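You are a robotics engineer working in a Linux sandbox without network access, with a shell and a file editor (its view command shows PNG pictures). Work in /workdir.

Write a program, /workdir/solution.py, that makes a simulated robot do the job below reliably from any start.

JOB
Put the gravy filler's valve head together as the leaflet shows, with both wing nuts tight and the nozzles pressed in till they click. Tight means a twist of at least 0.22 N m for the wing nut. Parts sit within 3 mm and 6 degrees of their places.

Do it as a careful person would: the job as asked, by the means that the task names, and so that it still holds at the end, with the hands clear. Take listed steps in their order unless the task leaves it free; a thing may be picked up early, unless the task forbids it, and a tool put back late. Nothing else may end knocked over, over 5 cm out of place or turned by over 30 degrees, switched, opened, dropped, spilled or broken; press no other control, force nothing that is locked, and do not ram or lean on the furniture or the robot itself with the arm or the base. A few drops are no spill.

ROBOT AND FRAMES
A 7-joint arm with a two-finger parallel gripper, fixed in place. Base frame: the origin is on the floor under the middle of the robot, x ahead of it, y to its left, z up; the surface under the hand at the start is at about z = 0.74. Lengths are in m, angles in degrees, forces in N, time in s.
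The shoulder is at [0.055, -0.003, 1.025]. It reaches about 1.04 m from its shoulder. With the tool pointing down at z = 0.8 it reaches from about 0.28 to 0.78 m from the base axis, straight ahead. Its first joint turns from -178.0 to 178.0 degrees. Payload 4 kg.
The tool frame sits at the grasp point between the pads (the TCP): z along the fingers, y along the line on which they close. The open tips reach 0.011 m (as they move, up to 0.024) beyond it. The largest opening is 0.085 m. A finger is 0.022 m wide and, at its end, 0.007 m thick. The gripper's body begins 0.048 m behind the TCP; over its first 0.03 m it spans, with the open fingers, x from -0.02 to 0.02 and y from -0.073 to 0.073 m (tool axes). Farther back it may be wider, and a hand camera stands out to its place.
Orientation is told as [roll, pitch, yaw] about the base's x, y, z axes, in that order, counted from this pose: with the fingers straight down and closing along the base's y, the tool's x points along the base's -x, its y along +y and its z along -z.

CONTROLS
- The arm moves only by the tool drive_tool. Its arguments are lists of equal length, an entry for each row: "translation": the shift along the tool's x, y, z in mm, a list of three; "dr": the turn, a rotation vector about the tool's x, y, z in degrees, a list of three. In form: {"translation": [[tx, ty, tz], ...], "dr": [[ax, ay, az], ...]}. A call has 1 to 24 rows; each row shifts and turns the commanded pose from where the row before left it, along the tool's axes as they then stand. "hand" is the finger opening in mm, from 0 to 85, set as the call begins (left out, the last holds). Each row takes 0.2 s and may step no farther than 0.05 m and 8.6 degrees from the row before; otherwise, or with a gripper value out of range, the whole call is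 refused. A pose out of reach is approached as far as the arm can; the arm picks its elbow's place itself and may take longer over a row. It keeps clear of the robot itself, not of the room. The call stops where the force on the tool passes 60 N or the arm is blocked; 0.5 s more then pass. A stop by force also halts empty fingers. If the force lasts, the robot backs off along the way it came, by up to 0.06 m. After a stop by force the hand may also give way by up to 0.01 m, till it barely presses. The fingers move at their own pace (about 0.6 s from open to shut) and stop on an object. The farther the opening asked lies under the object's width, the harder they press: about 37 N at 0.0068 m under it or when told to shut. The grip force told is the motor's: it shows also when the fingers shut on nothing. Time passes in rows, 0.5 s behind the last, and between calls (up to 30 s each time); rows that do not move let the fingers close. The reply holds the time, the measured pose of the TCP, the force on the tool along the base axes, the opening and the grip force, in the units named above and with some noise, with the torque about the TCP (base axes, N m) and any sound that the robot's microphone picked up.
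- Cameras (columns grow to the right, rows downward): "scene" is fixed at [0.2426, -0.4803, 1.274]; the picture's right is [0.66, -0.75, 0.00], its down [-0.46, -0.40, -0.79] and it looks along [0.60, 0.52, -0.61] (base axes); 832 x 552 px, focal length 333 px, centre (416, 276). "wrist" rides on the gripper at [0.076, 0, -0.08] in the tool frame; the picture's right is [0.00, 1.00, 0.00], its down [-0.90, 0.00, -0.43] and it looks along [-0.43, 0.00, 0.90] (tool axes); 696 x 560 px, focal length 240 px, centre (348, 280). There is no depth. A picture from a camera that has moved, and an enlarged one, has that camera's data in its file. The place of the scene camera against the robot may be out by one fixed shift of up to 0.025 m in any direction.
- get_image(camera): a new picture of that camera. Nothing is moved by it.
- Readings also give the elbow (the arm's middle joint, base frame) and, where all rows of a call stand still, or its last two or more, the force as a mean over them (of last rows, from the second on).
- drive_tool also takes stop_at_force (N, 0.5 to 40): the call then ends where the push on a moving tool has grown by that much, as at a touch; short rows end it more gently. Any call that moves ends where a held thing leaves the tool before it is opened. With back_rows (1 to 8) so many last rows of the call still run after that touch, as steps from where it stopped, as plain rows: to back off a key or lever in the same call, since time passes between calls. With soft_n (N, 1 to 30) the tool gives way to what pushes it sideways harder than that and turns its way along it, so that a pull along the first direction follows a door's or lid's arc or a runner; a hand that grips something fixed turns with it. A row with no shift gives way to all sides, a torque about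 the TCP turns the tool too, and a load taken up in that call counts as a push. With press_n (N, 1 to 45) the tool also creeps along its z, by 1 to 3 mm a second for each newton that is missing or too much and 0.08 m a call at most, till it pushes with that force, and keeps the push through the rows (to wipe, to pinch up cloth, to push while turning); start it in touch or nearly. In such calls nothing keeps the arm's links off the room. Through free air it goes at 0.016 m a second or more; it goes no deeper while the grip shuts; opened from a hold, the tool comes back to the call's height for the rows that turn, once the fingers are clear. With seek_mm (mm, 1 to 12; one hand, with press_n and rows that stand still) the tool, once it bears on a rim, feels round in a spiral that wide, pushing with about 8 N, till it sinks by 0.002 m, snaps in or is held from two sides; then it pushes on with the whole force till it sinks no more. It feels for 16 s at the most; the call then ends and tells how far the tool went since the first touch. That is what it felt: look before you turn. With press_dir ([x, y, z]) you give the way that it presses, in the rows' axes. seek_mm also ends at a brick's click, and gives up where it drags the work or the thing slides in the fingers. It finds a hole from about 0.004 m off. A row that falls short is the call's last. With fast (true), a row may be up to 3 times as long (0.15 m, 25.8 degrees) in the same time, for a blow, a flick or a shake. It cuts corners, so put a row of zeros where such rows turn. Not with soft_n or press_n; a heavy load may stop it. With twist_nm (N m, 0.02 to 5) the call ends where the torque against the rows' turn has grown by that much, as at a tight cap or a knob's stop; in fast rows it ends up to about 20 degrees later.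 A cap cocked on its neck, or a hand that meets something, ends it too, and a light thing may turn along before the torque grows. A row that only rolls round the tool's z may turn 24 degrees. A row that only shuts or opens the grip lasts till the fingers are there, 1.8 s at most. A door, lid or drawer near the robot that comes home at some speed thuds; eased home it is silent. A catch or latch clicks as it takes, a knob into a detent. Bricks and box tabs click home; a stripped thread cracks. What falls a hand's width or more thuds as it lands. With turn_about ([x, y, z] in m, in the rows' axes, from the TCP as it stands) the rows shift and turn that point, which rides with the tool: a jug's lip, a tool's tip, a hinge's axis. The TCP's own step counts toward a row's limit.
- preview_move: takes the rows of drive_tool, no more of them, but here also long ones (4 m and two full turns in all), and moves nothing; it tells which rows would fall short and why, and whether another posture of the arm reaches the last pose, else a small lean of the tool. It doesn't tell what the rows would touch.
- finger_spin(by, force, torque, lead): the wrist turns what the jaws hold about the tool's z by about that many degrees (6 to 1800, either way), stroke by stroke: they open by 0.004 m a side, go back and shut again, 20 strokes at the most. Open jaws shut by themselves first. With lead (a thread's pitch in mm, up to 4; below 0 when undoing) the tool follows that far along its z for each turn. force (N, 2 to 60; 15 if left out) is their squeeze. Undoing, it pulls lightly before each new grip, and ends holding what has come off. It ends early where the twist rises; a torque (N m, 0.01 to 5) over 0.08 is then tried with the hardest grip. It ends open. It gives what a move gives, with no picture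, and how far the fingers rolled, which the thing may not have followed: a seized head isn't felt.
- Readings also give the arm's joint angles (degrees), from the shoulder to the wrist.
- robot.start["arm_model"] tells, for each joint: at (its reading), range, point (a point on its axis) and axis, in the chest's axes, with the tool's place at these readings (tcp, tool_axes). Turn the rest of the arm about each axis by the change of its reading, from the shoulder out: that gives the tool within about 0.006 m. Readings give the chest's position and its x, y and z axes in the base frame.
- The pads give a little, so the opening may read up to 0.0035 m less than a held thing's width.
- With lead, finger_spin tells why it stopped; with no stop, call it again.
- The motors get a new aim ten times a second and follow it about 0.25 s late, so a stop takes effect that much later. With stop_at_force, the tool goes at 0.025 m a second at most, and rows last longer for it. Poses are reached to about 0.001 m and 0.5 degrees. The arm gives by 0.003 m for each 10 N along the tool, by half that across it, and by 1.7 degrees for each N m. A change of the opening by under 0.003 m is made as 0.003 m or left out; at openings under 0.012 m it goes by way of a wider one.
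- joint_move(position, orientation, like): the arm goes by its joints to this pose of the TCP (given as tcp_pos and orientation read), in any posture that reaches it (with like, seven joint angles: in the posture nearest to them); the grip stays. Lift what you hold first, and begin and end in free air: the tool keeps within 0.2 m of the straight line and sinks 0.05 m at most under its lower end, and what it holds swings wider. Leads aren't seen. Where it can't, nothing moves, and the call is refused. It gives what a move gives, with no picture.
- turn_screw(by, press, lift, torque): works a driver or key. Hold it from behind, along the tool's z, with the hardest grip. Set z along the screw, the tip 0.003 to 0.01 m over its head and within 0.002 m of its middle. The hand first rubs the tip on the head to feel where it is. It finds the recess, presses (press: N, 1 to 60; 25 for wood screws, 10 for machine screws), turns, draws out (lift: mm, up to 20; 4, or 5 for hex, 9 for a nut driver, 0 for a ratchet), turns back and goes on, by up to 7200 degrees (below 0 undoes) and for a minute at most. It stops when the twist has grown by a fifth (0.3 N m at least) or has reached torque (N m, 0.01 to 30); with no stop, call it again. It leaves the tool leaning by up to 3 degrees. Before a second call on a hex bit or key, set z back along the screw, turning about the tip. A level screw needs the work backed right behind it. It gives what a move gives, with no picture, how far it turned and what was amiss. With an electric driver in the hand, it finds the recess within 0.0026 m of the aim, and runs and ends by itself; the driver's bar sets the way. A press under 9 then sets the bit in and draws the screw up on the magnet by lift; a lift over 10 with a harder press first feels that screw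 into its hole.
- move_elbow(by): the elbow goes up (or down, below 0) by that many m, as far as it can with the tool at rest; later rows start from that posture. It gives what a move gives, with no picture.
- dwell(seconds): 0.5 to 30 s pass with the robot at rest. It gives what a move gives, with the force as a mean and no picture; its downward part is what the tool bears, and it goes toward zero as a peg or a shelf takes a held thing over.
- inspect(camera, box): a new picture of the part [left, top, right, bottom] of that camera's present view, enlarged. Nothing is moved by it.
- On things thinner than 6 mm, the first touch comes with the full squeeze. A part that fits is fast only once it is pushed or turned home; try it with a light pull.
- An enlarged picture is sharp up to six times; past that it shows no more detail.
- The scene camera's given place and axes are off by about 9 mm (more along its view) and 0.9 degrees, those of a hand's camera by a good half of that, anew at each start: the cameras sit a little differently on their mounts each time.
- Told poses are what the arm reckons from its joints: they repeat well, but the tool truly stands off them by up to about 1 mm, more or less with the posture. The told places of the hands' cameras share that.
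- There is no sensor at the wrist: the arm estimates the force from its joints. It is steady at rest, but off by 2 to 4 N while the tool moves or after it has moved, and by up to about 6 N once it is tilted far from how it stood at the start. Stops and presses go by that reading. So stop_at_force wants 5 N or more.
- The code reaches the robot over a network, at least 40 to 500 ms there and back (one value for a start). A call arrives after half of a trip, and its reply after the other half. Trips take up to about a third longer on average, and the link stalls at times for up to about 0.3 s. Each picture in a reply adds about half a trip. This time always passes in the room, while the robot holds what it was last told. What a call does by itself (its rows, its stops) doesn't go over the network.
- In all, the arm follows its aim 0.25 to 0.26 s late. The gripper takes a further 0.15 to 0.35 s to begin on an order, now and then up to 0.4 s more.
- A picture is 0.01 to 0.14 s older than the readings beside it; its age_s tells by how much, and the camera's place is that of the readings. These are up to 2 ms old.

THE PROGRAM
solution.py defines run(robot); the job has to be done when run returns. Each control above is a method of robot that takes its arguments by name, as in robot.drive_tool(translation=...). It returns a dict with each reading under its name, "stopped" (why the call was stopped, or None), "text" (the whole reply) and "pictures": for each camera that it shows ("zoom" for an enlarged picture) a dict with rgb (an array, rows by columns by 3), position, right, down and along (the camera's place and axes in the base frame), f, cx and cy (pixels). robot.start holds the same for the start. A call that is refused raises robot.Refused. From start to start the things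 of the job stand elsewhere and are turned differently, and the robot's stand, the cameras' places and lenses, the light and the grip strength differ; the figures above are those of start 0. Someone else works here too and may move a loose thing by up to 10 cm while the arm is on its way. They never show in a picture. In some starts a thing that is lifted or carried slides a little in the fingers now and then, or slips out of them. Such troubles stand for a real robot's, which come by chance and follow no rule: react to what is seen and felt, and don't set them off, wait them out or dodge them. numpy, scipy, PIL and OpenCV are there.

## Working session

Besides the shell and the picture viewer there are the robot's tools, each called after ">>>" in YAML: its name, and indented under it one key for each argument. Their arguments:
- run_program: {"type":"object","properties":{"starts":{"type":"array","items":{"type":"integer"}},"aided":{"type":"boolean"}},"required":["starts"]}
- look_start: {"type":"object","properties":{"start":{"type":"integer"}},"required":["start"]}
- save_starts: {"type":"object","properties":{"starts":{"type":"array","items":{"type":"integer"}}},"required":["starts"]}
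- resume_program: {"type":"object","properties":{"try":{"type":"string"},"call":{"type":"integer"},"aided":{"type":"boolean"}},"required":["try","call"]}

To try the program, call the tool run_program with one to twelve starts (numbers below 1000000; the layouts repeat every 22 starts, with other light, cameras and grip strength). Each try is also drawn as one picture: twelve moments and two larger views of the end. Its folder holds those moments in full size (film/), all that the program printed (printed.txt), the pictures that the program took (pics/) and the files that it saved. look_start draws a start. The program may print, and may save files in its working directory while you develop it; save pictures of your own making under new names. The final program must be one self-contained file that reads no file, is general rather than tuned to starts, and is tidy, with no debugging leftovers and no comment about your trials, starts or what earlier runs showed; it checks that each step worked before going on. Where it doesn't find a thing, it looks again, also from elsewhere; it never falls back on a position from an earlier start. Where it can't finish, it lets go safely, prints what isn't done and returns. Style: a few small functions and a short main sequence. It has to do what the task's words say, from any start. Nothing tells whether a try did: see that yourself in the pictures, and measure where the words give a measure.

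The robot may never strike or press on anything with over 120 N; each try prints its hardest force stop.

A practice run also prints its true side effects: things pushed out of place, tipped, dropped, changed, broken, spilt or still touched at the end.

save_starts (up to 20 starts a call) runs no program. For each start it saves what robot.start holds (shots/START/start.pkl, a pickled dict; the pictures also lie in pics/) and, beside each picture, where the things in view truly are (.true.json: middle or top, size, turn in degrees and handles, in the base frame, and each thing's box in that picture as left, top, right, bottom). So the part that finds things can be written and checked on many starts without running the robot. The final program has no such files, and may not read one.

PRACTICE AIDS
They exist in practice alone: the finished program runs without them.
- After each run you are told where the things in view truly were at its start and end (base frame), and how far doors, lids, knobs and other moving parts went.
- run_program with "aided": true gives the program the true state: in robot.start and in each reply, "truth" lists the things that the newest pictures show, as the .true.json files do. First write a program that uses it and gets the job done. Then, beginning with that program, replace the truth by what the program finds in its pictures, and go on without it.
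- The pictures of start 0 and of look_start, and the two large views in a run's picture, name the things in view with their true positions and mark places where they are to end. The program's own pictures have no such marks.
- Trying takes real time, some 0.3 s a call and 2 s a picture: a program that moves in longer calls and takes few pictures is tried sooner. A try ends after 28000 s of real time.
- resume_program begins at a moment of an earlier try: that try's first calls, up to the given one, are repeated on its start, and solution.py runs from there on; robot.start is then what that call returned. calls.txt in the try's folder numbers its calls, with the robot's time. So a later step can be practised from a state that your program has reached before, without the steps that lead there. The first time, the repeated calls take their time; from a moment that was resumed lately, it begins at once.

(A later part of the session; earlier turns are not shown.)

View /workdir/pics/m1.png

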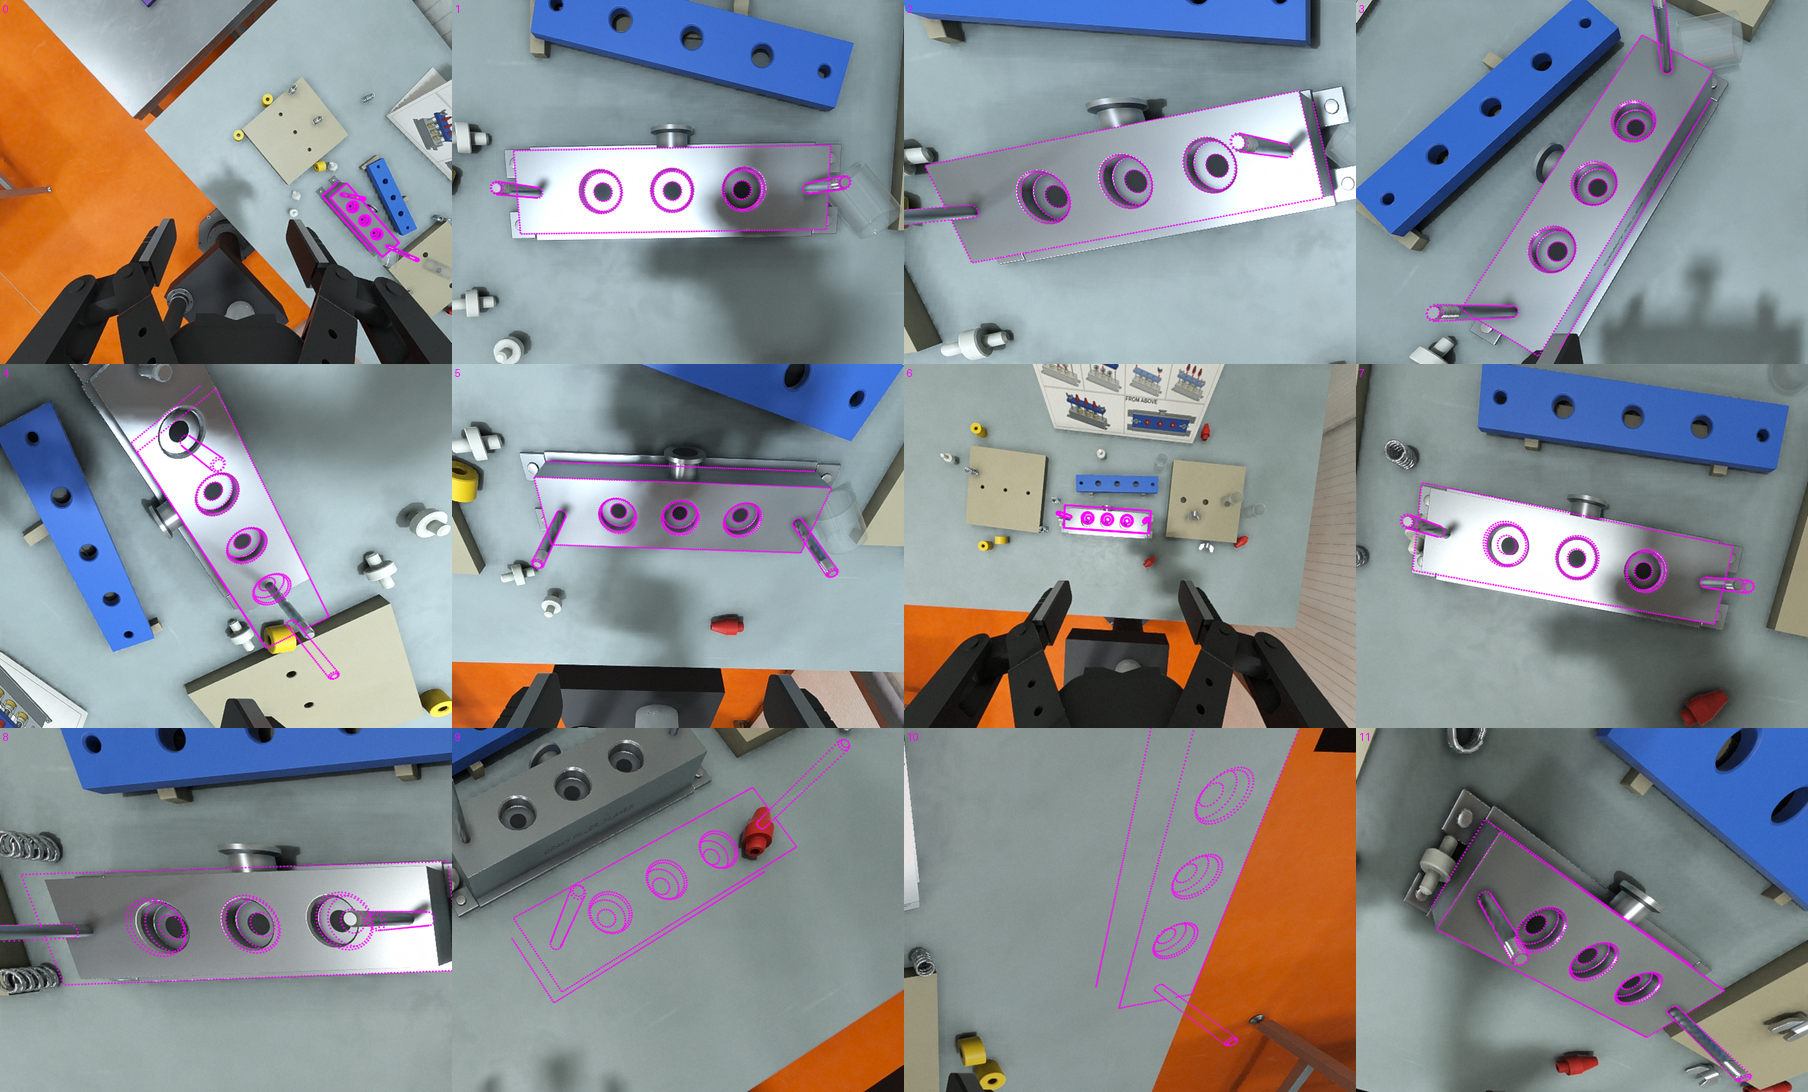

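```bash
cd /workdir && ls -la . src dev && wc -l src/* && cat src/10_geometry.py src/20_shapes.py src/25_parts.py
```

```text
.:
total 36
drwxr-xr-x  8 agent agent 4096 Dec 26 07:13 .
drwxr-xr-x 22 root  root  4096 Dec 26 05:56 ..
drwxr-xr-x  3 agent agent 4096 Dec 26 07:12 dev
drwxr-xr-x  2 agent agent 4096 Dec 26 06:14 pics
drwxr-xr-x 33 agent agent 4096 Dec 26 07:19 runs
drwxr-xr-x 28 agent agent 4096 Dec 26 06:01 shots
-rw-r--r--  1 agent agent 1797 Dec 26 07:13 solution.py
drwxr-xr-x  2 agent agent 4096 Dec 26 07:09 src
drwxr-xr-x  3 agent agent 4096 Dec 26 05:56 start0

dev:
total 84
drwxr-xr-x 3 agent agent 4096 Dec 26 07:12 .
drwxr-xr-x 8 agent agent 4096 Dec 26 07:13 ..
drwxr-xr-x 2 agent agent 4096 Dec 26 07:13 __pycache__
-rw-r--r-- 1 agent agent 2804 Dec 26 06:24 ba0.py
-rw-r--r-- 1 agent agent 2127 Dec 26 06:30 ba1.py
-rw-r--r-- 1 agent agent 3455 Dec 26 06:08 base.py
-rw-r--r-- 1 agent agent  854 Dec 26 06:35 lay.py
-rw-r--r-- 1 agent agent 1072 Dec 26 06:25 meas.py
-rw-r--r-- 1 agent agent 1242 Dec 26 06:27 meas2.py
-rw-r--r-- 1 agent agent 3036 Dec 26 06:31 meas3.py
-rw-r--r-- 1 agent agent 1550 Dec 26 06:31 meas4.py
-rw-r--r-- 1 agent agent 1033 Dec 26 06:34 meas5.py
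-rw-r--r-- 1 agent agent 2100 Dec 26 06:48 mech0.py
-rw-r--r-- 1 agent agent  725 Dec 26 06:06 mont.py
-rw-r--r-- 1 agent agent 1302 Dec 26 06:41 rec.py
-rw-r--r-- 1 agent agent  743 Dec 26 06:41 t_body.py
-rw-r--r-- 1 agent agent  966 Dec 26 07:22 t_cal.py
-rw-r--r-- 1 agent agent 1984 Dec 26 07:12 t_design.py
-rw-r--r-- 1 agent agent  817 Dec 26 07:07 t_find.py
-rw-r--r-- 1 agent agent  714 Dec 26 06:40 t_ik.py
-rw-r--r-- 1 agent agent 1894 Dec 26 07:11 util.py

src:
total 52
drwxr-xr-x 2 agent agent 4096 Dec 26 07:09 .
drwxr-xr-x 8 agent agent 4096 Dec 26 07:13 ..
-rw-r--r-- 1 agent agent 2481 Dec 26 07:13 10_geometry.py
-rw-r--r-- 1 agent agent 5097 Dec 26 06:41 20_shapes.py
-rw-r--r-- 1 agent agent 1331 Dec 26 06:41 25_parts.py
-rw-r--r-- 1 agent agent 5350 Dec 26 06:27 30_vision.py
-rw-r--r-- 1 agent agent 2884 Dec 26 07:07 35_search.py
-rw-r--r-- 1 agent agent 4619 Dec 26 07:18 50_arm.py
-rw-r--r-- 1 agent agent 3568 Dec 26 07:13 52_hand.py
-rw-r--r-- 1 agent agent 3189 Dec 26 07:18 60_bench.py
   81 src/10_geometry.py
  116 src/20_shapes.py
   20 src/25_parts.py
  109 src/30_vision.py
   47 src/35_search.py
  103 src/50_arm.py
   77 src/52_hand.py
   66 src/60_bench.py
  619 total
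import itertools
from dataclasses import dataclass

import cv2
import numpy as np
from scipy import fft, ndimage
from scipy.optimize import least_squares
from scipy.spatial.transform import Rotation

X, Y, Z = np.eye(3)


# ---------------------------------------------------------------- geometry

def unit(v):
    return v / np.maximum(np.linalg.norm(v, axis=-1, keepdims=True), 1e-9)


def turn(axis, degrees):
    """Rotation matrix about an axis; an array of angles gives a stack of them."""
    return Rotation.from_rotvec(np.multiply.outer(np.radians(degrees), axis)).as_matrix()


def pose(R=np.eye(3), p=(0, 0, 0)):
    """4x4 pose from a rotation and a position; stacks of either give a stack."""
    R, p = np.asarray(R, float), np.asarray(p, float)
    T = np.zeros(np.broadcast_shapes(R.shape[:-2], p.shape[:-1]) + (4, 4))
    T[..., :3, :3], T[..., :3, 3], T[..., 3, 3] = R, p, 1
    return T


def apply(T, points):
    points = np.asarray(points, float)
    return points @ np.swapaxes(T[..., :3, :3], -1, -2) + (T[..., None, :3, 3] if T.ndim > 2 else T[:3, 3])


def shifted(T, by):
    return pose(p=by) @ T


def raised(T, by):
    return shifted(T, by * Z)


def angle(a, b):
    return np.degrees(np.arccos(np.clip(np.sum(unit(a) * unit(b), -1), -1, 1)))


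def heading(v):
    return np.degrees(np.arctan2(v[..., 1], v[..., 0]))


def polar(radius, degrees, z=0.0):
    return turn(Z, degrees) @ (radius * X) + z * Z


def gap(a, b):
    """Distance between the origins of two poses."""
    return np.linalg.norm(a[..., :3, 3] - b[..., :3, 3], axis=-1)


def apart(A, B):
    """How far two poses differ: mm, with a degree counted as one."""
    return gap(A, B) + np.degrees(np.linalg.norm(A[..., :3, :3] - B[..., :3, :3], axis=(-1, -2))) / 2 ** 0.5


def blend(A, B, share):
    """The pose, or poses, this share of the way from A to B."""
    rotation = np.multiply.outer(share, Rotation.from_matrix(A[:3, :3].T @ B[:3, :3]).as_rotvec())
    return pose(A[:3, :3] @ Rotation.from_rotvec(rotation).as_matrix(),
                A[:3, 3] + np.multiply.outer(share, B[:3, 3] - A[:3, 3]))


def between(A, B, stride=45.0, swing=8.0):
    """Poses on the straight way from A to B, in steps of at most `stride` mm and `swing` degrees."""
    degrees = np.degrees(Rotation.from_matrix(A[:3, :3].T @ B[:3, :3]).magnitude())
    n = int(np.ceil(max(gap(A, B) / stride, degrees / swing, 1)))
    return list(blend(A, B, np.arange(1, n + 1) / n))


inv = np.linalg.inv


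# ---------------------------------------------------------------- shapes

SPACING = 2.0   # between samples along an edge


def along_edge(a, b):
    """Evenly spaced points on a straight edge, and its direction at each."""
    a, b = np.asarray(a, float), np.asarray(b, float)
    n = max(1, round(np.linalg.norm(b - a) / SPACING))
    return a + np.outer((np.arange(n) + 0.5) / n, b - a), np.tile(unit(b - a), (n, 1))


def ring(radius, z, x=0.0):
    t = np.linspace(0, 2 * np.pi, max(12, round(2 * np.pi * radius / SPACING)), endpoint=False)
    return np.c_[x + radius * np.cos(t), radius * np.sin(t), z + 0 * t], np.c_[-np.sin(t), np.cos(t), 0 * t]


def polygon(corners):
    return [along_edge(a, b) for a, b in zip(corners, np.roll(corners, -1, axis=0))]


def rectangle(x, y, z):
    return polygon([(-x, -y, z), (x, -y, z), (x, y, z), (-x, y, z)])


class Lathe:
    """A turned solid about an upright axis at x; its profiles are (radius, z), bottom to top."""

    def __init__(self, outside, bore=(), x=0.0):
        self.outside, self.bore, self.x = np.array(outside, float), np.array(bore, float), x
        self.edges = [ring(r, z, x) for r, z in [*outside, *bore]]

    def holds(self, P, skin=0.15):
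        r, z = np.hypot(P[..., 0] - self.x, P[..., 1]), P[..., 2]
        radius, height = self.outside.T
        inside = (z > height[0] + skin) & (z < height[-1] - skin) & (r < np.interp(z, height, radius) - skin)
        if len(self.bore):
            inside &= r > np.interp(z, self.bore[:, 1], self.bore[:, 0]) + skin
        return inside

    def limbs(self, eyes):
        """The side outlines as each eye sees them: points, directions and whether they exist."""
        eyes = eyes - self.x * X
        far, facing = np.hypot(eyes[:, :1], eyes[:, 1:2]) + 1e-6, np.arctan2(eyes[:, 1:2], eyes[:, :1])
        for (r0, z0), (r1, z1) in zip(self.outside, self.outside[1:]):
            if z1 - z0 < SPACING:
                continue
            r, z = along_edge((r0, z0), (r1, z1))[0].T
            slope = (r1 - r0) / (z1 - z0)
            cosine = (r0 + slope * (eyes[:, 2:] - z0)) / far
            for side in (-1, 1):
                t = facing + side * np.arccos(np.clip(cosine, -1, 1)) + 0 * r
                yield (np.stack([self.x + r * np.cos(t), r * np.sin(t), z + 0 * t], -1),
                       unit(np.stack([slope * np.cos(t), slope * np.sin(t), 1 + 0 * t], -1)),
                       np.abs(cosine + 0 * r) < 1)


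class Slab:
    """A convex (x, z) outline, given anticlockwise, from -half to half in y."""

    def __init__(self, outline, half):
        self.outline, self.half = np.array(outline, float), half
        self.edges = [e for y in (-half, half) for e in polygon(np.insert(self.outline, 1, y, axis=1))]

    def holds(self, P, skin=0.15):
        inside = np.abs(P[..., 1]) < self.half - skin
        for a, (dx, dz) in zip(self.outline, unit(np.roll(self.outline, -1, axis=0) - self.outline)):
            inside &= dx * (P[..., 2] - a[1]) - dz * (P[..., 0] - a[0]) > skin
        return inside

    def limbs(self, eyes):
        return ()


def block(x, y, bottom, top):
    slab = Slab([(-x, bottom), (x, bottom), (x, top), (-x, top)], y)
    slab.edges = rectangle(x, y, bottom) + rectangle(x, y, top)
    return slab


class Shape:
    """Solids less hollows, with further edges marked; `clear` is how much of a hidden edge shows through."""

    def __init__(self, solids=(), hollows=(), marks=(), clear=0.0):
        self.solids, self.hollows, self.clear = solids, hollows, clear
        edges = [e for solid in (*solids, *hollows) for e in solid.edges] + list(marks)
        self.points, self.directions = (np.concatenate(part) for part in zip(*edges))
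        self.radius = np.linalg.norm(self.points, axis=1).max()

    def holds(self, P, skin=0.15):
        inside = np.zeros(P.shape[:-1], bool)
        for solid in self.solids:
            inside |= solid.holds(P, skin)
        for hollow in self.hollows:
            inside &= ~hollow.holds(P, -skin)
        return inside

    def outline(self, poses, eye):
        """For a stack of poses: the edge points, their directions and how well the eye sees each."""
        eyes = apply(inv(poses), eye[None])[:, 0]
        shape = (len(poses),) + self.points.shape
        sets = [(np.broadcast_to(self.points, shape), np.broadcast_to(self.directions, shape), np.ones(shape[:2], bool))]
        sets += [limb for solid in self.solids for limb in solid.limbs(eyes)]
        P, D, real = (np.concatenate(part, axis=1) for part in zip(*sets))
        ray = unit(eyes[:, None] - P)
        steps = np.float32([0.7, 1.7, 3.5, 6.5, 11, 17, 25])[:, None, None, None]
        hidden = self.holds(np.float32(P) + steps * np.float32(ray)).any(axis=0)
        weight = real * np.where(hidden, self.clear, 1.0) * np.linalg.norm(np.cross(D, ray), axis=-1)
        return apply(poses, P), D @ np.swapaxes(poses[:, :3, :3], 1, 2), weight


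def mirrored(half):
    """A profile that is the same at both ends, from its upper half."""
    return [(r, -z) for r, z in reversed(half)] + half


# ---------------------------------------------------------------- the valve head

POCKETS, STUDS = (-56.0, 0.0, 56.0), (-106.0, 106.0)   # along the body
WING = [(9, -9.7), (18.7, -4.5), (21, 7.5), (20.3, 10.7), (17.3, 12.3), (14, 12), (11.8, 10), (8.3, 2)]

BODY = Shape([block(122, 32, 4, 40), *(Lathe([(4, 40), (4, 112.4), (3, 113.4)], x=x) for x in STUDS)],
             [Lathe([(15.35, 30), (15.35, 38.8), (16.8, 40)], x=x) for x in POCKETS],
             [ring(7.26, 30.2, x) for x in POCKETS])
SEAT = Shape([Lathe(mirrored([(15, 10.2), (14.4, 11)]), mirrored([(5.3, 9.7), (6.5, 11)]))])
POPPET = Shape([Lathe(mirrored([(12, 4.1), (11, 5), (5, 5), (5, 17), (3, 19)]))])
SPRING = Shape([Lathe(mirrored([(8.6, 12.4)]), mirrored([(6.4, 12.4)]))])
TUBE = Shape([Lathe(mirrored([(20, 24.5)]), mirrored([(15.7, 23.3), (16.9, 24.5)]))], clear=0.4)
COVER = Shape([block(122, 24, -6, 6)],
              [Lathe(mirrored([(r, 5), (r + 1, 6)]), x=x) for r, xs in ((8, POCKETS), (4.6, STUDS)) for x in xs])
NUT = Shape([Lathe([(9.5, -12.5), (9, 1.5)], [(5.4, -12.5), (4.2, -11.3), (4.2, 0.7), (5, 1.5)]),
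             Slab(WING, 2.4), Slab([(-x, z) for x, z in reversed(WING)], 2.4)])
NOZZLE = Shape([Lathe([(6.6, -22), (8, -20.5), (8, -12), (12.5, -12), (12.5, 2), (11.4, 3), (5.75, 22)],
                      [(4, -22), (4, 22)])])
```

```bash
cd /workdir && cat src/30_vision.py src/35_search.py
```

```text
# ---------------------------------------------------------------- pictures

class View:
    """A picture, with its camera's true pose: the told pose times the mount's error."""

    def __init__(self, picture, error=np.eye(4)):
        axes = np.column_stack([picture[k] for k in ("right", "down", "along")])
        self.told = pose(Rotation.from_matrix(axes).as_matrix(), 1000 * np.asarray(picture["position"]))
        self.camera = self.told @ error
        self.f, self.centre = picture["f"], np.array([picture["cx"], picture["cy"]]) - 0.5
        self.rgb = np.asarray(picture["rgb"], np.uint8)
        self.log = np.log(np.float32(self.rgb) + 20)
        self.free = np.zeros(self.rgb.shape[:2], np.float32)
        self.free[3:-3, 3:-3] = 1
        self.slopes = {}

    @property
    def eye(self):
        return self.camera[:3, 3]

    def project(self, P):
        q = (P - self.eye) @ self.camera[:3, :3]
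        return self.centre + self.f * q[..., :2] / np.maximum(q[..., 2:], 1.0)

    def scale(self, P):
        """Pixels per mm at these points."""
        return self.f / np.maximum((P - self.eye) @ self.camera[:3, 2], 1.0)

    def sees(self, P):
        return sample(self.free, self.project(P)) > 0.99

    def gradient(self, blur):
        """Colour slopes along the picture's two axes, and how large the grain makes them."""
        if blur not in self.slopes:
            soft = cv2.GaussianBlur(self.log, (0, 0), blur)
            gx, gy = (cv2.Sobel(soft, -1, *order, scale=1 / 8) for order in ((1, 0), (0, 1)))
            self.slopes[blur] = gx, gy, np.percentile(np.sqrt((gx ** 2 + gy ** 2).sum(2))[::4, ::4], 40) + 0.001
        return self.slopes[blur]


def sample(image, uv):
    uv = np.float32(np.clip(uv, -9, 9999))
    flat = uv.reshape(-1, uv.shape[-2] if uv.ndim > 2 else 1, 2)
    return cv2.remap(image, flat, None, cv2.INTER_LINEAR).reshape(uv.shape[:-1] + image.shape[2:])


def match_edges(view, shape, T, reach):
    """Pair the model's edge points with the picture's edges up to `reach` off.

    Gives the points, the way in which each must move to cross its edge, how far, and two weights:
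    how well the point should show, and how clear an edge was found."""
    P, D, shows = (a[0] for a in shape.outline(T[None], view.eye))
    keep = (shows > 0.1) & view.sees(P)
    P, D, shows = P[keep], D[keep], shows[keep]
    if len(P) < 8:
        return P[:0], D[:0], shows[:0], shows[:0], shows[:0]
    across = unit(np.cross(D, P - view.eye))
    uv = view.project(P)
    normal = unit(view.project(P + 0.1 * D) - uv) @ [[0, 1], [-1, 0]]
    rate = np.sum((view.project(P + 0.1 * across) - uv) * normal, 1) / 0.1
    reach = max(reach, 1.5 / np.median(np.abs(rate)))
    gx, gy, grain = view.gradient(1.0 if reach * np.median(np.abs(rate)) < 9 else 2.0)
    offsets = np.linspace(-reach, reach, 25)
    line = uv[:, None] + (rate[:, None] * offsets)[..., None] * normal[:, None]
    gx, gy, (nx, ny) = sample(gx, line), sample(gy, line), normal.T[:, :, None, None]
    strength = np.linalg.norm(gx * nx + gy * ny, axis=2) - np.linalg.norm(gy * nx - gx * ny, axis=2)
    before, here, after = strength[:, :-2], strength[:, 1:-1], strength[:, 2:]
    clear = np.where((here > before) & (here >= after) & (here > 0), here ** 2 / (here ** 2 + (2.5 * grain) ** 2), 0)
    best = np.arange(len(P)), np.argmax(clear * np.abs(here) ** 0.3 * np.exp(-1.5 * (offsets[1:-1] / reach) ** 2), 1)
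    between = 0.5 * (before - after)[best] / np.minimum((before - 2 * here + after)[best], -1e-9)
    return P, across, offsets[1:-1][best[1]] + np.clip(between, -1, 1) * reach / 12, shows, clear[best]


def motion(step, about):
    """The rigid motion for a small shift and rotation vector about a point."""
    R = Rotation.from_rotvec(step[3:]).as_matrix()
    return pose(R, about - R @ about + step[:3])


def robust_step(J, misses, weights, spread, stiffness, strain):
    """Least-squares step that discounts outliers and is pulled toward -strain by `stiffness`."""
    step = np.zeros(J.shape[1])
    for _ in range(4):
        w = weights / (1 + ((misses - J @ step) / spread) ** 2)
        step = np.linalg.solve(J.T @ (w[:, None] * J) + stiffness, J.T @ (w * misses) - stiffness @ strain)
    return step


def refine(views, shape, T, reaches=(3, 2, 1.3, 0.9, 0.6, 0.6), firm=(0.01, 0.01, 0.01, 5, 5, 5), axes=np.eye(3)):
    """Fit a pose to the edges in the views; `firm` holds it back along and about `axes`."""
    frame = np.kron(np.eye(2), axes)
    stiffness, first = frame @ np.diag(firm) @ frame.T, T
    for reach in reaches:
        P, across, misses, shows, clear = map(np.concatenate, zip(*(match_edges(v, shape, T, reach) for v in views)))
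        strain = np.r_[T[:3, 3] - first[:3, 3], Rotation.from_matrix(T[:3, :3] @ first[:3, :3].T).as_rotvec()]
        J = np.c_[across, np.cross(P - T[:3, 3], across)]
        T = motion(robust_step(J, misses, shows * clear, reach / 3, stiffness, strain), T[:3, 3]) @ T
    return T


def agreement(view, shape, T):
    """The share of the model's edges that the picture shows where they should be."""
    P, _, misses, shows, clear = match_edges(view, shape, T, 0.8)
    if not len(P):
        return 0.0
    spread = max(0.35, 0.7 / view.scale(T[:3, 3]))
    return float(np.sum(shows * clear * np.exp(-0.5 * (misses / spread) ** 2)) / shows.sum())


class EdgeMap:
    """A view's edges laid on a level plane, as complex numbers: clearness at twice the edge's angle."""

    def __init__(self, view, centre, half, cell):
        self.view, self.centre, self.cell, self.half = view, np.array(centre, float), cell, round(half / cell)
        steps = (np.arange(4 * self.half) - 2 * self.half - 0.5) * cell / 2
        uv = view.project(np.float32(self.centre + steps[:, None, None] * Y + steps[:, None] * X))
        blur = max(0.7, 0.3 * cell * view.scale(self.centre))
        flat = sample(cv2.GaussianBlur(view.log, (0, 0), blur), uv)
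        gx, gy = (cv2.Sobel(flat, -1, *order) for order in ((1, 0), (0, 1)))
        tensor, free = np.sum((gy - 1j * gx) ** 2, axis=2), sample(view.free, uv) > 0.99
        grain = np.percentile(np.abs(tensor[free]), 40) + 1e-4 if free.any() else 1.0
        field = (free * tensor / (np.abs(tensor) + 12 * grain)).reshape(2 * self.half, 2, -1, 2).mean((1, 3))
        self.field = np.complex64(ndimage.gaussian_filter(field, 0.6))

    def cells(self, P):
        """Where the rays through these points meet the plane, as column + 1j * row."""
        eye = self.view.eye
        Q = (eye + (P - eye) * (self.centre[2] - eye[2]) / (P[..., 2:] - eye[2]) - self.centre) / self.cell
        return Q[..., 0] + 1j * Q[..., 1] + self.half * (1 + 1j)

    def search(self, shape, poses, reach):
        """Slide each pose level by up to `reach` to where its outline fits best; gives scores and poses."""
        P, D, shows = shape.outline(poses, self.view.eye)
        at = self.cells(P)
        way = self.cells(P + 0.01 * D) - at
        weights = shows * np.exp(2j * np.angle(way)) / shows.sum(1, keepdims=True)
        at = np.stack([np.rint(at.imag), np.rint(at.real)]).astype(int)
        n, low, high = round(reach / self.cell), at.min((1, 2)), at.max((1, 2))
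        size = [fft.next_fast_len(s) for s in high - low + 2 * n + 1]
        rows, columns = (np.clip(np.arange(s) + a - n, 0, 2 * self.half - 1) for s, a in zip(size, low))
        spectrum = fft.fft2(self.field[rows[:, None], columns])
        scores, shifts = np.zeros(len(poses)), np.zeros((len(poses), 3))
        for i in range(len(poses)):
            template = np.zeros(size, np.complex64)
            np.add.at(template, (at[0, i] - low[0], at[1, i] - low[1]), weights[i])
            fits = fft.ifft2(spectrum * fft.fft2(template).conj()).real[:2 * n + 1, :2 * n + 1]
            scores[i], shifts[i, 1::-1] = fits.max(), np.subtract(np.unravel_index(fits.argmax(), fits.shape), n)
        nearer = (self.view.eye[2] - poses[:, 2, 3:]) / (self.view.eye[2] - self.centre[2])
        return scores, shifted(poses, shifts * self.cell * nearer)


def spun(T, step, span=360):
    """The pose turned about the upright through its origin, in steps."""
    return pose(turn(Z, np.arange(0, span, step)) @ T[:3, :3], T[:3, 3])
```

```bash
cd /workdir && cat src/50_arm.py src/52_hand.py src/60_bench.py
```

```text
# ---------------------------------------------------------------- the arm

SHOULDER = np.array([60.0, 0.0, 1025.0])
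UPPER_ARM, FOREARM, WRIST = 420.8, 314.3, 309.5
TABLE, CARRY = 740.0, 930.0   # heights of the table, roughly, and of the tool on its way
DOWN = np.diag([-1.0, 1.0, -1.0])
# The joints' working ranges: inside their limits, and away from the straight elbow and wrist.
JOINT_RANGE = np.array([(-165, 165), (-20, 110), (-1, 1), (10, 140), (-130, 130), (11, 111), (-160, 160)], float)


def posture(T):
    """Joint angles for tool poses, with the elbow straight up."""
    R = T[..., :3, :3]
    wrist = T[..., :3, 3] - WRIST * R[..., 2] - SHOULDER
    far = np.linalg.norm(wrist, axis=-1)
    bend, lift = (np.degrees(np.arccos(np.clip(c, -1, 1))) for c in (
        (far ** 2 - UPPER_ARM ** 2 - FOREARM ** 2) / (2 * UPPER_ARM * FOREARM),
        (far ** 2 + UPPER_ARM ** 2 - FOREARM ** 2) / (2 * UPPER_ARM * far)))
    swing, lean = heading(wrist), angle(wrist, Z) - lift
    M = np.swapaxes(turn(Z, swing) @ turn(Y, lean + bend), -1, -2) @ R
    return np.stack([swing, lean, 0 * far, bend, -heading(M[..., 2]), angle(M[..., 2], Z),
                     heading(M[..., 2, :])], -1)


def tool_pose(q):
    """The tool poses for joint angles with the elbow straight up."""
    upper = turn(Z, q[..., 0]) @ turn(Y, q[..., 1])
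    fore = upper @ turn(Y, q[..., 3])
    R = fore @ turn(Z, -q[..., 4]) @ turn(Y, q[..., 5]) @ turn(Z, 180 - q[..., 6])
    return pose(R, SHOULDER + UPPER_ARM * upper[..., 2] + FOREARM * fore[..., 2] + WRIST * R[..., 2])


def slack(T):
    """Degrees left to the nearest end of a joint's working range."""
    q = posture(T)
    return np.delete(np.minimum(q - JOINT_RANGE[:, 0], JOINT_RANGE[:, 1] - q), 2, axis=-1).min(-1)


def hand_pose(yaw, tilt, p=(0, 0, 0)):
    """The tool pointing down with its camera toward `yaw`, then tilted so that the camera rises."""
    return pose(turn(Z, np.add(yaw, 180)) @ turn(Y, tilt) @ DOWN, p)


class Arm:
    """The arm and gripper. `T` is the measured pose of the tool and `aim` the commanded one."""

    def __init__(self, robot):
        self.robot = robot
        self.note(robot.start)
        self.aim = self.T

    def note(self, reply):
        R = Rotation.from_euler("xyz", reply["orientation"], degrees=True).as_matrix() @ DOWN
        self.T, self.width, self.reply = pose(R, 1000 * np.array(reply["tcp_pos"])), 1000 * reply["width"], reply
        return reply["stopped"]

    def follow(self, way, **options):
        """Drive through these poses, a row for each; gives the reason for a stop, if there was one."""
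        for first in range(0, len(way), 24):
            poses = np.array([self.aim, *way[first:first + 24]])
            rows = inv(poses[:-1]) @ poses[1:]
            turns = Rotation.from_matrix(rows[:, :3, :3]).as_rotvec(degrees=True)
            self.aim = poses[-1]
            stop = self.note(self.robot.drive_tool(translation=rows[:, :3, 3].tolist(), dr=turns.tolist(), **options))
            if stop:
                passed = np.array([T for A, B in zip(poses, poses[1:]) for T in between(A, B, 0.2, 0.2)])
                self.aim = passed[apart(passed, self.T).argmin()]
            if apart(self.aim, self.T) > 5 or "press_n" in options:
                self.aim = self.T
            if stop:
                return stop

    def go(self, *poses, stride=45.0, **options):
        way = [self.aim]
        for T in poses:
            way += between(way[-1], T, stride)
        return self.follow(way[1:], **options)

    def grip(self, width):
        self.go(self.aim, hand=float(np.clip(width, 0, 85)))

    def jump(self, T):
        """Go by the joints into the usual posture for this pose."""
        angles = Rotation.from_matrix(T[:3, :3] @ DOWN).as_euler("xyz", degrees=True)
        self.note(self.robot.joint_move(position=(T[:3, 3] / 1000).tolist(), orientation=angles.tolist(),
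                                        like=posture(T).tolist()))
        self.aim = T

    def travel(self, T, **options):
        """Rise to the carrying height, cross along the joints' own way and come down to T."""
        A, B = aloft(self.aim), aloft(T)
        steps = 2 + int(np.abs(posture(A) - posture(B)).max() / 20)
        stop = self.go(*aloft(tool_pose(np.linspace(posture(A), posture(B), steps)[:-1])), B, **options)
        if not stop and apart(self.T, B) > 5:
            self.jump(B)
        self.aim = blend(self.aim, self.T, 0.2)
        return stop or (self.go(T) if gap(B, T) > 0.1 else None)


def aloft(T):
    return shifted(T, np.maximum(CARRY - T[..., 2, 3:], 0) * Z)


# ---------------------------------------------------------------- the hand and its camera

# Boxes in the tool's frame, as (x, y, z) ranges.
PALM = [((-19, 19), (-38, 38), (-100, -48)), ((-19, 19), (-72, 72), (-100, -58))]
FITTINGS = [((58, 86), (-13, 13), (-100, -77)), ((66, 96), (-13, 13), (-114, -88)), ((-53, 60), (-18, 18), (-120, -86)),
            ((-53, -30), (-18, 18), (-115, -75)), ((33, 78), (-46, 46), (-156, -132)),
            ((-40, 40), (-40, 40), (-130, -85)), ((-46, 46), (-46, 46), (-260, -130))]


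def fingertip(width):
    """How far beyond the tool's origin the fingers end at this opening."""
    return np.interp(width, [0, 20, 40, 60, 85], [24, 23.8, 22.3, 18.7, 11])


def fingers(width):
    """Boxes for the pads, their backs and the knuckles."""
    y, z = width / 2, fingertip(width)
    return [((-x, x), (side * (y + near), side * (y + far)), (z - back, z - front))
            for x, near, far, back, front in ((11, 0, 7.5, 38, 0), (9, 7.5, 13, 42, 5), (18, 0, 30, 65, 40))
            for side in (-1, 1)]


class Camera:
    """The wrist camera. `error` is its true pose in the frame of the told one."""

    def __init__(self, arm):
        self.arm, self.error = arm, np.eye(4)
        self.whole = View(arm.robot.start["pictures"]["wrist"])
        self.mount, self.count = inv(arm.T) @ self.whole.told, 1

    def over(self, point, distance, yaw, tilt, ray):
        """The tool pose that sees a point along `ray` (tool frame), from this distance."""
        T = hand_pose(yaw, tilt)
        return shifted(T, point - apply(T, self.mount[:3, 3] + distance * unit(ray)))

    def shoot(self, point, zoom):
        """An enlarged picture around a point, with the hand masked out."""
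        self.whole.camera = self.arm.T @ self.mount @ self.error
        size = np.array(self.whole.rgb.shape[1::-1])
        half = size / zoom / 2
        middle = np.clip(self.whole.project(point), half, size - half)
        reply = self.arm.robot.inspect(camera="wrist", box=np.r_[middle - half, middle + half].tolist())
        view = self.view(reply["pictures"]["zoom"], self.arm.width)
        self.count += 1
        self.mount = blend(self.mount, inv(self.arm.T) @ view.told, 1 / self.count)
        return view

    def view(self, picture, width):
        view = View(picture, self.error)
        view.tool = view.told @ inv(self.mount)
        for box in fingers(width + 1) + PALM:
            corners = view.project(apply(view.tool, list(itertools.product(*box))))
            cv2.fillConvexPoly(view.free, cv2.convexHull(np.int32(corners)), 0)
        return view

    def calibrate(self, views, fits, body):
        """Find the mount's error and the body's pose from its pose as fitted in each view's own frame."""
        seen = []
        for view, fit in zip(views, fits):
            P = BODY.points[view.sees(apply(view.camera @ fit, BODY.points))][::8]
            seen.append((view, P, view.project(apply(view.camera @ fit, P))))

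        def unpack(x):
            return motion(np.r_[x[:3], np.radians(x[3:6])], np.zeros(3)), pose(turn(Z, x[6]), x[7:])

        def misses(x):
            self.error, T = unpack(x)
            for v in views:
                v.camera = v.told @ self.error
            return np.concatenate([(v.project(apply(T, P)) - uv).ravel() for v, P, uv in seen]
                                  + [x[:6] / [8, 8, 8, 0.6, 0.6, 0.6]])

        best = least_squares(misses, np.r_[np.zeros(6), heading(body[:3, 0]), body[:3, 3]], loss="soft_l1").x
        misses(best)
        return unpack(best)[1]


# ---------------------------------------------------------------- finding the body

LEVEL = (0.01, 0.01, 0.01, 1e7, 1e7, 5)   # firmness of a fit that stays level
# For each picture of the body: the hand's yaw and tilt, the distance, and how far aside it is seen.
ROUND_TRIP = [(0, 15, 330, 0), (-10, 10, 320, -0.7), (-60, 35, 280, -0.3), (-130, -10, 290, 0.4),
              (0, -20, 230, 0), (130, -10, 290, -0.4), (60, 35, 280, 0.3), (10, 10, 320, 0.7)]


class Trouble(Exception):
    """The job can't go on."""


def overview(camera, azimuth):
    """The pose and the point for a wide picture of the bench in this direction."""
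    point = polar(680, azimuth, TABLE)
    return camera.over(point, 520, azimuth, 22, Z - 0.05 * X), point


def best_match(view, shape, poses, reach, cell):
    centre = poses[0, :3, 3]
    scores, found = EdgeMap(view, centre, reach + 1.5 * shape.radius, cell).search(shape, poses, reach)
    return scores.max(), found[scores.argmax()]


def find_body(camera):
    """A first pose for the valve body, from wide pictures to all sides if need be."""
    arm, ahead = camera.arm, heading(camera.arm.T[:3, 3])
    arm.jump(overview(camera, ahead)[0])
    for azimuth in np.clip(ahead + np.array([0, 45, -45, -90, 90]), -160, 160):
        T, point = overview(camera, azimuth)
        arm.travel(T, hand=85)
        view = camera.shoot(point, 1)
        score, T = max((best_match(view, BODY, spun(pose(p=polar(r, azimuth + aside, TABLE)), 3, 180), 120, 2.5)
                        for r in (500, 680) for aside in range(-54, 55, 18)), key=lambda match: match[0])
        if score > 0.42:
            return refine([view], BODY, T, (6, 4, 3, 2, 2), LEVEL)
    raise Trouble("the valve body is not to be seen")


def calibrate(camera, body):
    """Picture the body from all round, to learn both its pose and the camera's; gives the pose."""
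    def fit(view, T, *reaches):
        return inv(view.camera) @ refine([view], BODY, T, reaches, (0.01, 0.01, 0.01, 1e3, 1e3, 5))

    views, fits = [], []
    for yaw, tilt, distance, aside in ROUND_TRIP:
        point = body[:3, 3] + 40 * Z
        camera.arm.travel(camera.over(point, distance, heading(point) + yaw, tilt, Z - 0.2 * X + aside * Y))
        views.append(camera.shoot(point, distance / 125))
        fits.append(fit(views[-1], best_match(views[-1], BODY, body[None], 30, 1.5)[1], 8, 6, 4, 3, 2, 2, 1.3, 0.9, 0.6))
        body = camera.calibrate(views, fits, body)
    for reach in (2, 1):
        body = camera.calibrate(views, [fit(view, body, reach, reach, 0.6) for view in views], body)
    if np.median([agreement(view, BODY, body) for view in views]) < 0.45:
        raise Trouble("the pictures of the valve body don't agree")
    return body


def lookout(camera, point, height, aside=0.0):
    """The tool pose for a picture of a point from above, from as near as the arm gets."""
    radius, azimuth = np.hypot(*point[:2]), heading(point)
    eye = polar(np.clip(radius, 450, 830 - height / 3), azimuth, TABLE + height) + aside * polar(1, azimuth + 90)
    T = hand_pose(azimuth, np.clip((radius - 480) / 14, 0, 30))
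    return aloft(shifted(T, eye - apply(T, camera.mount[:3, 3])))
```

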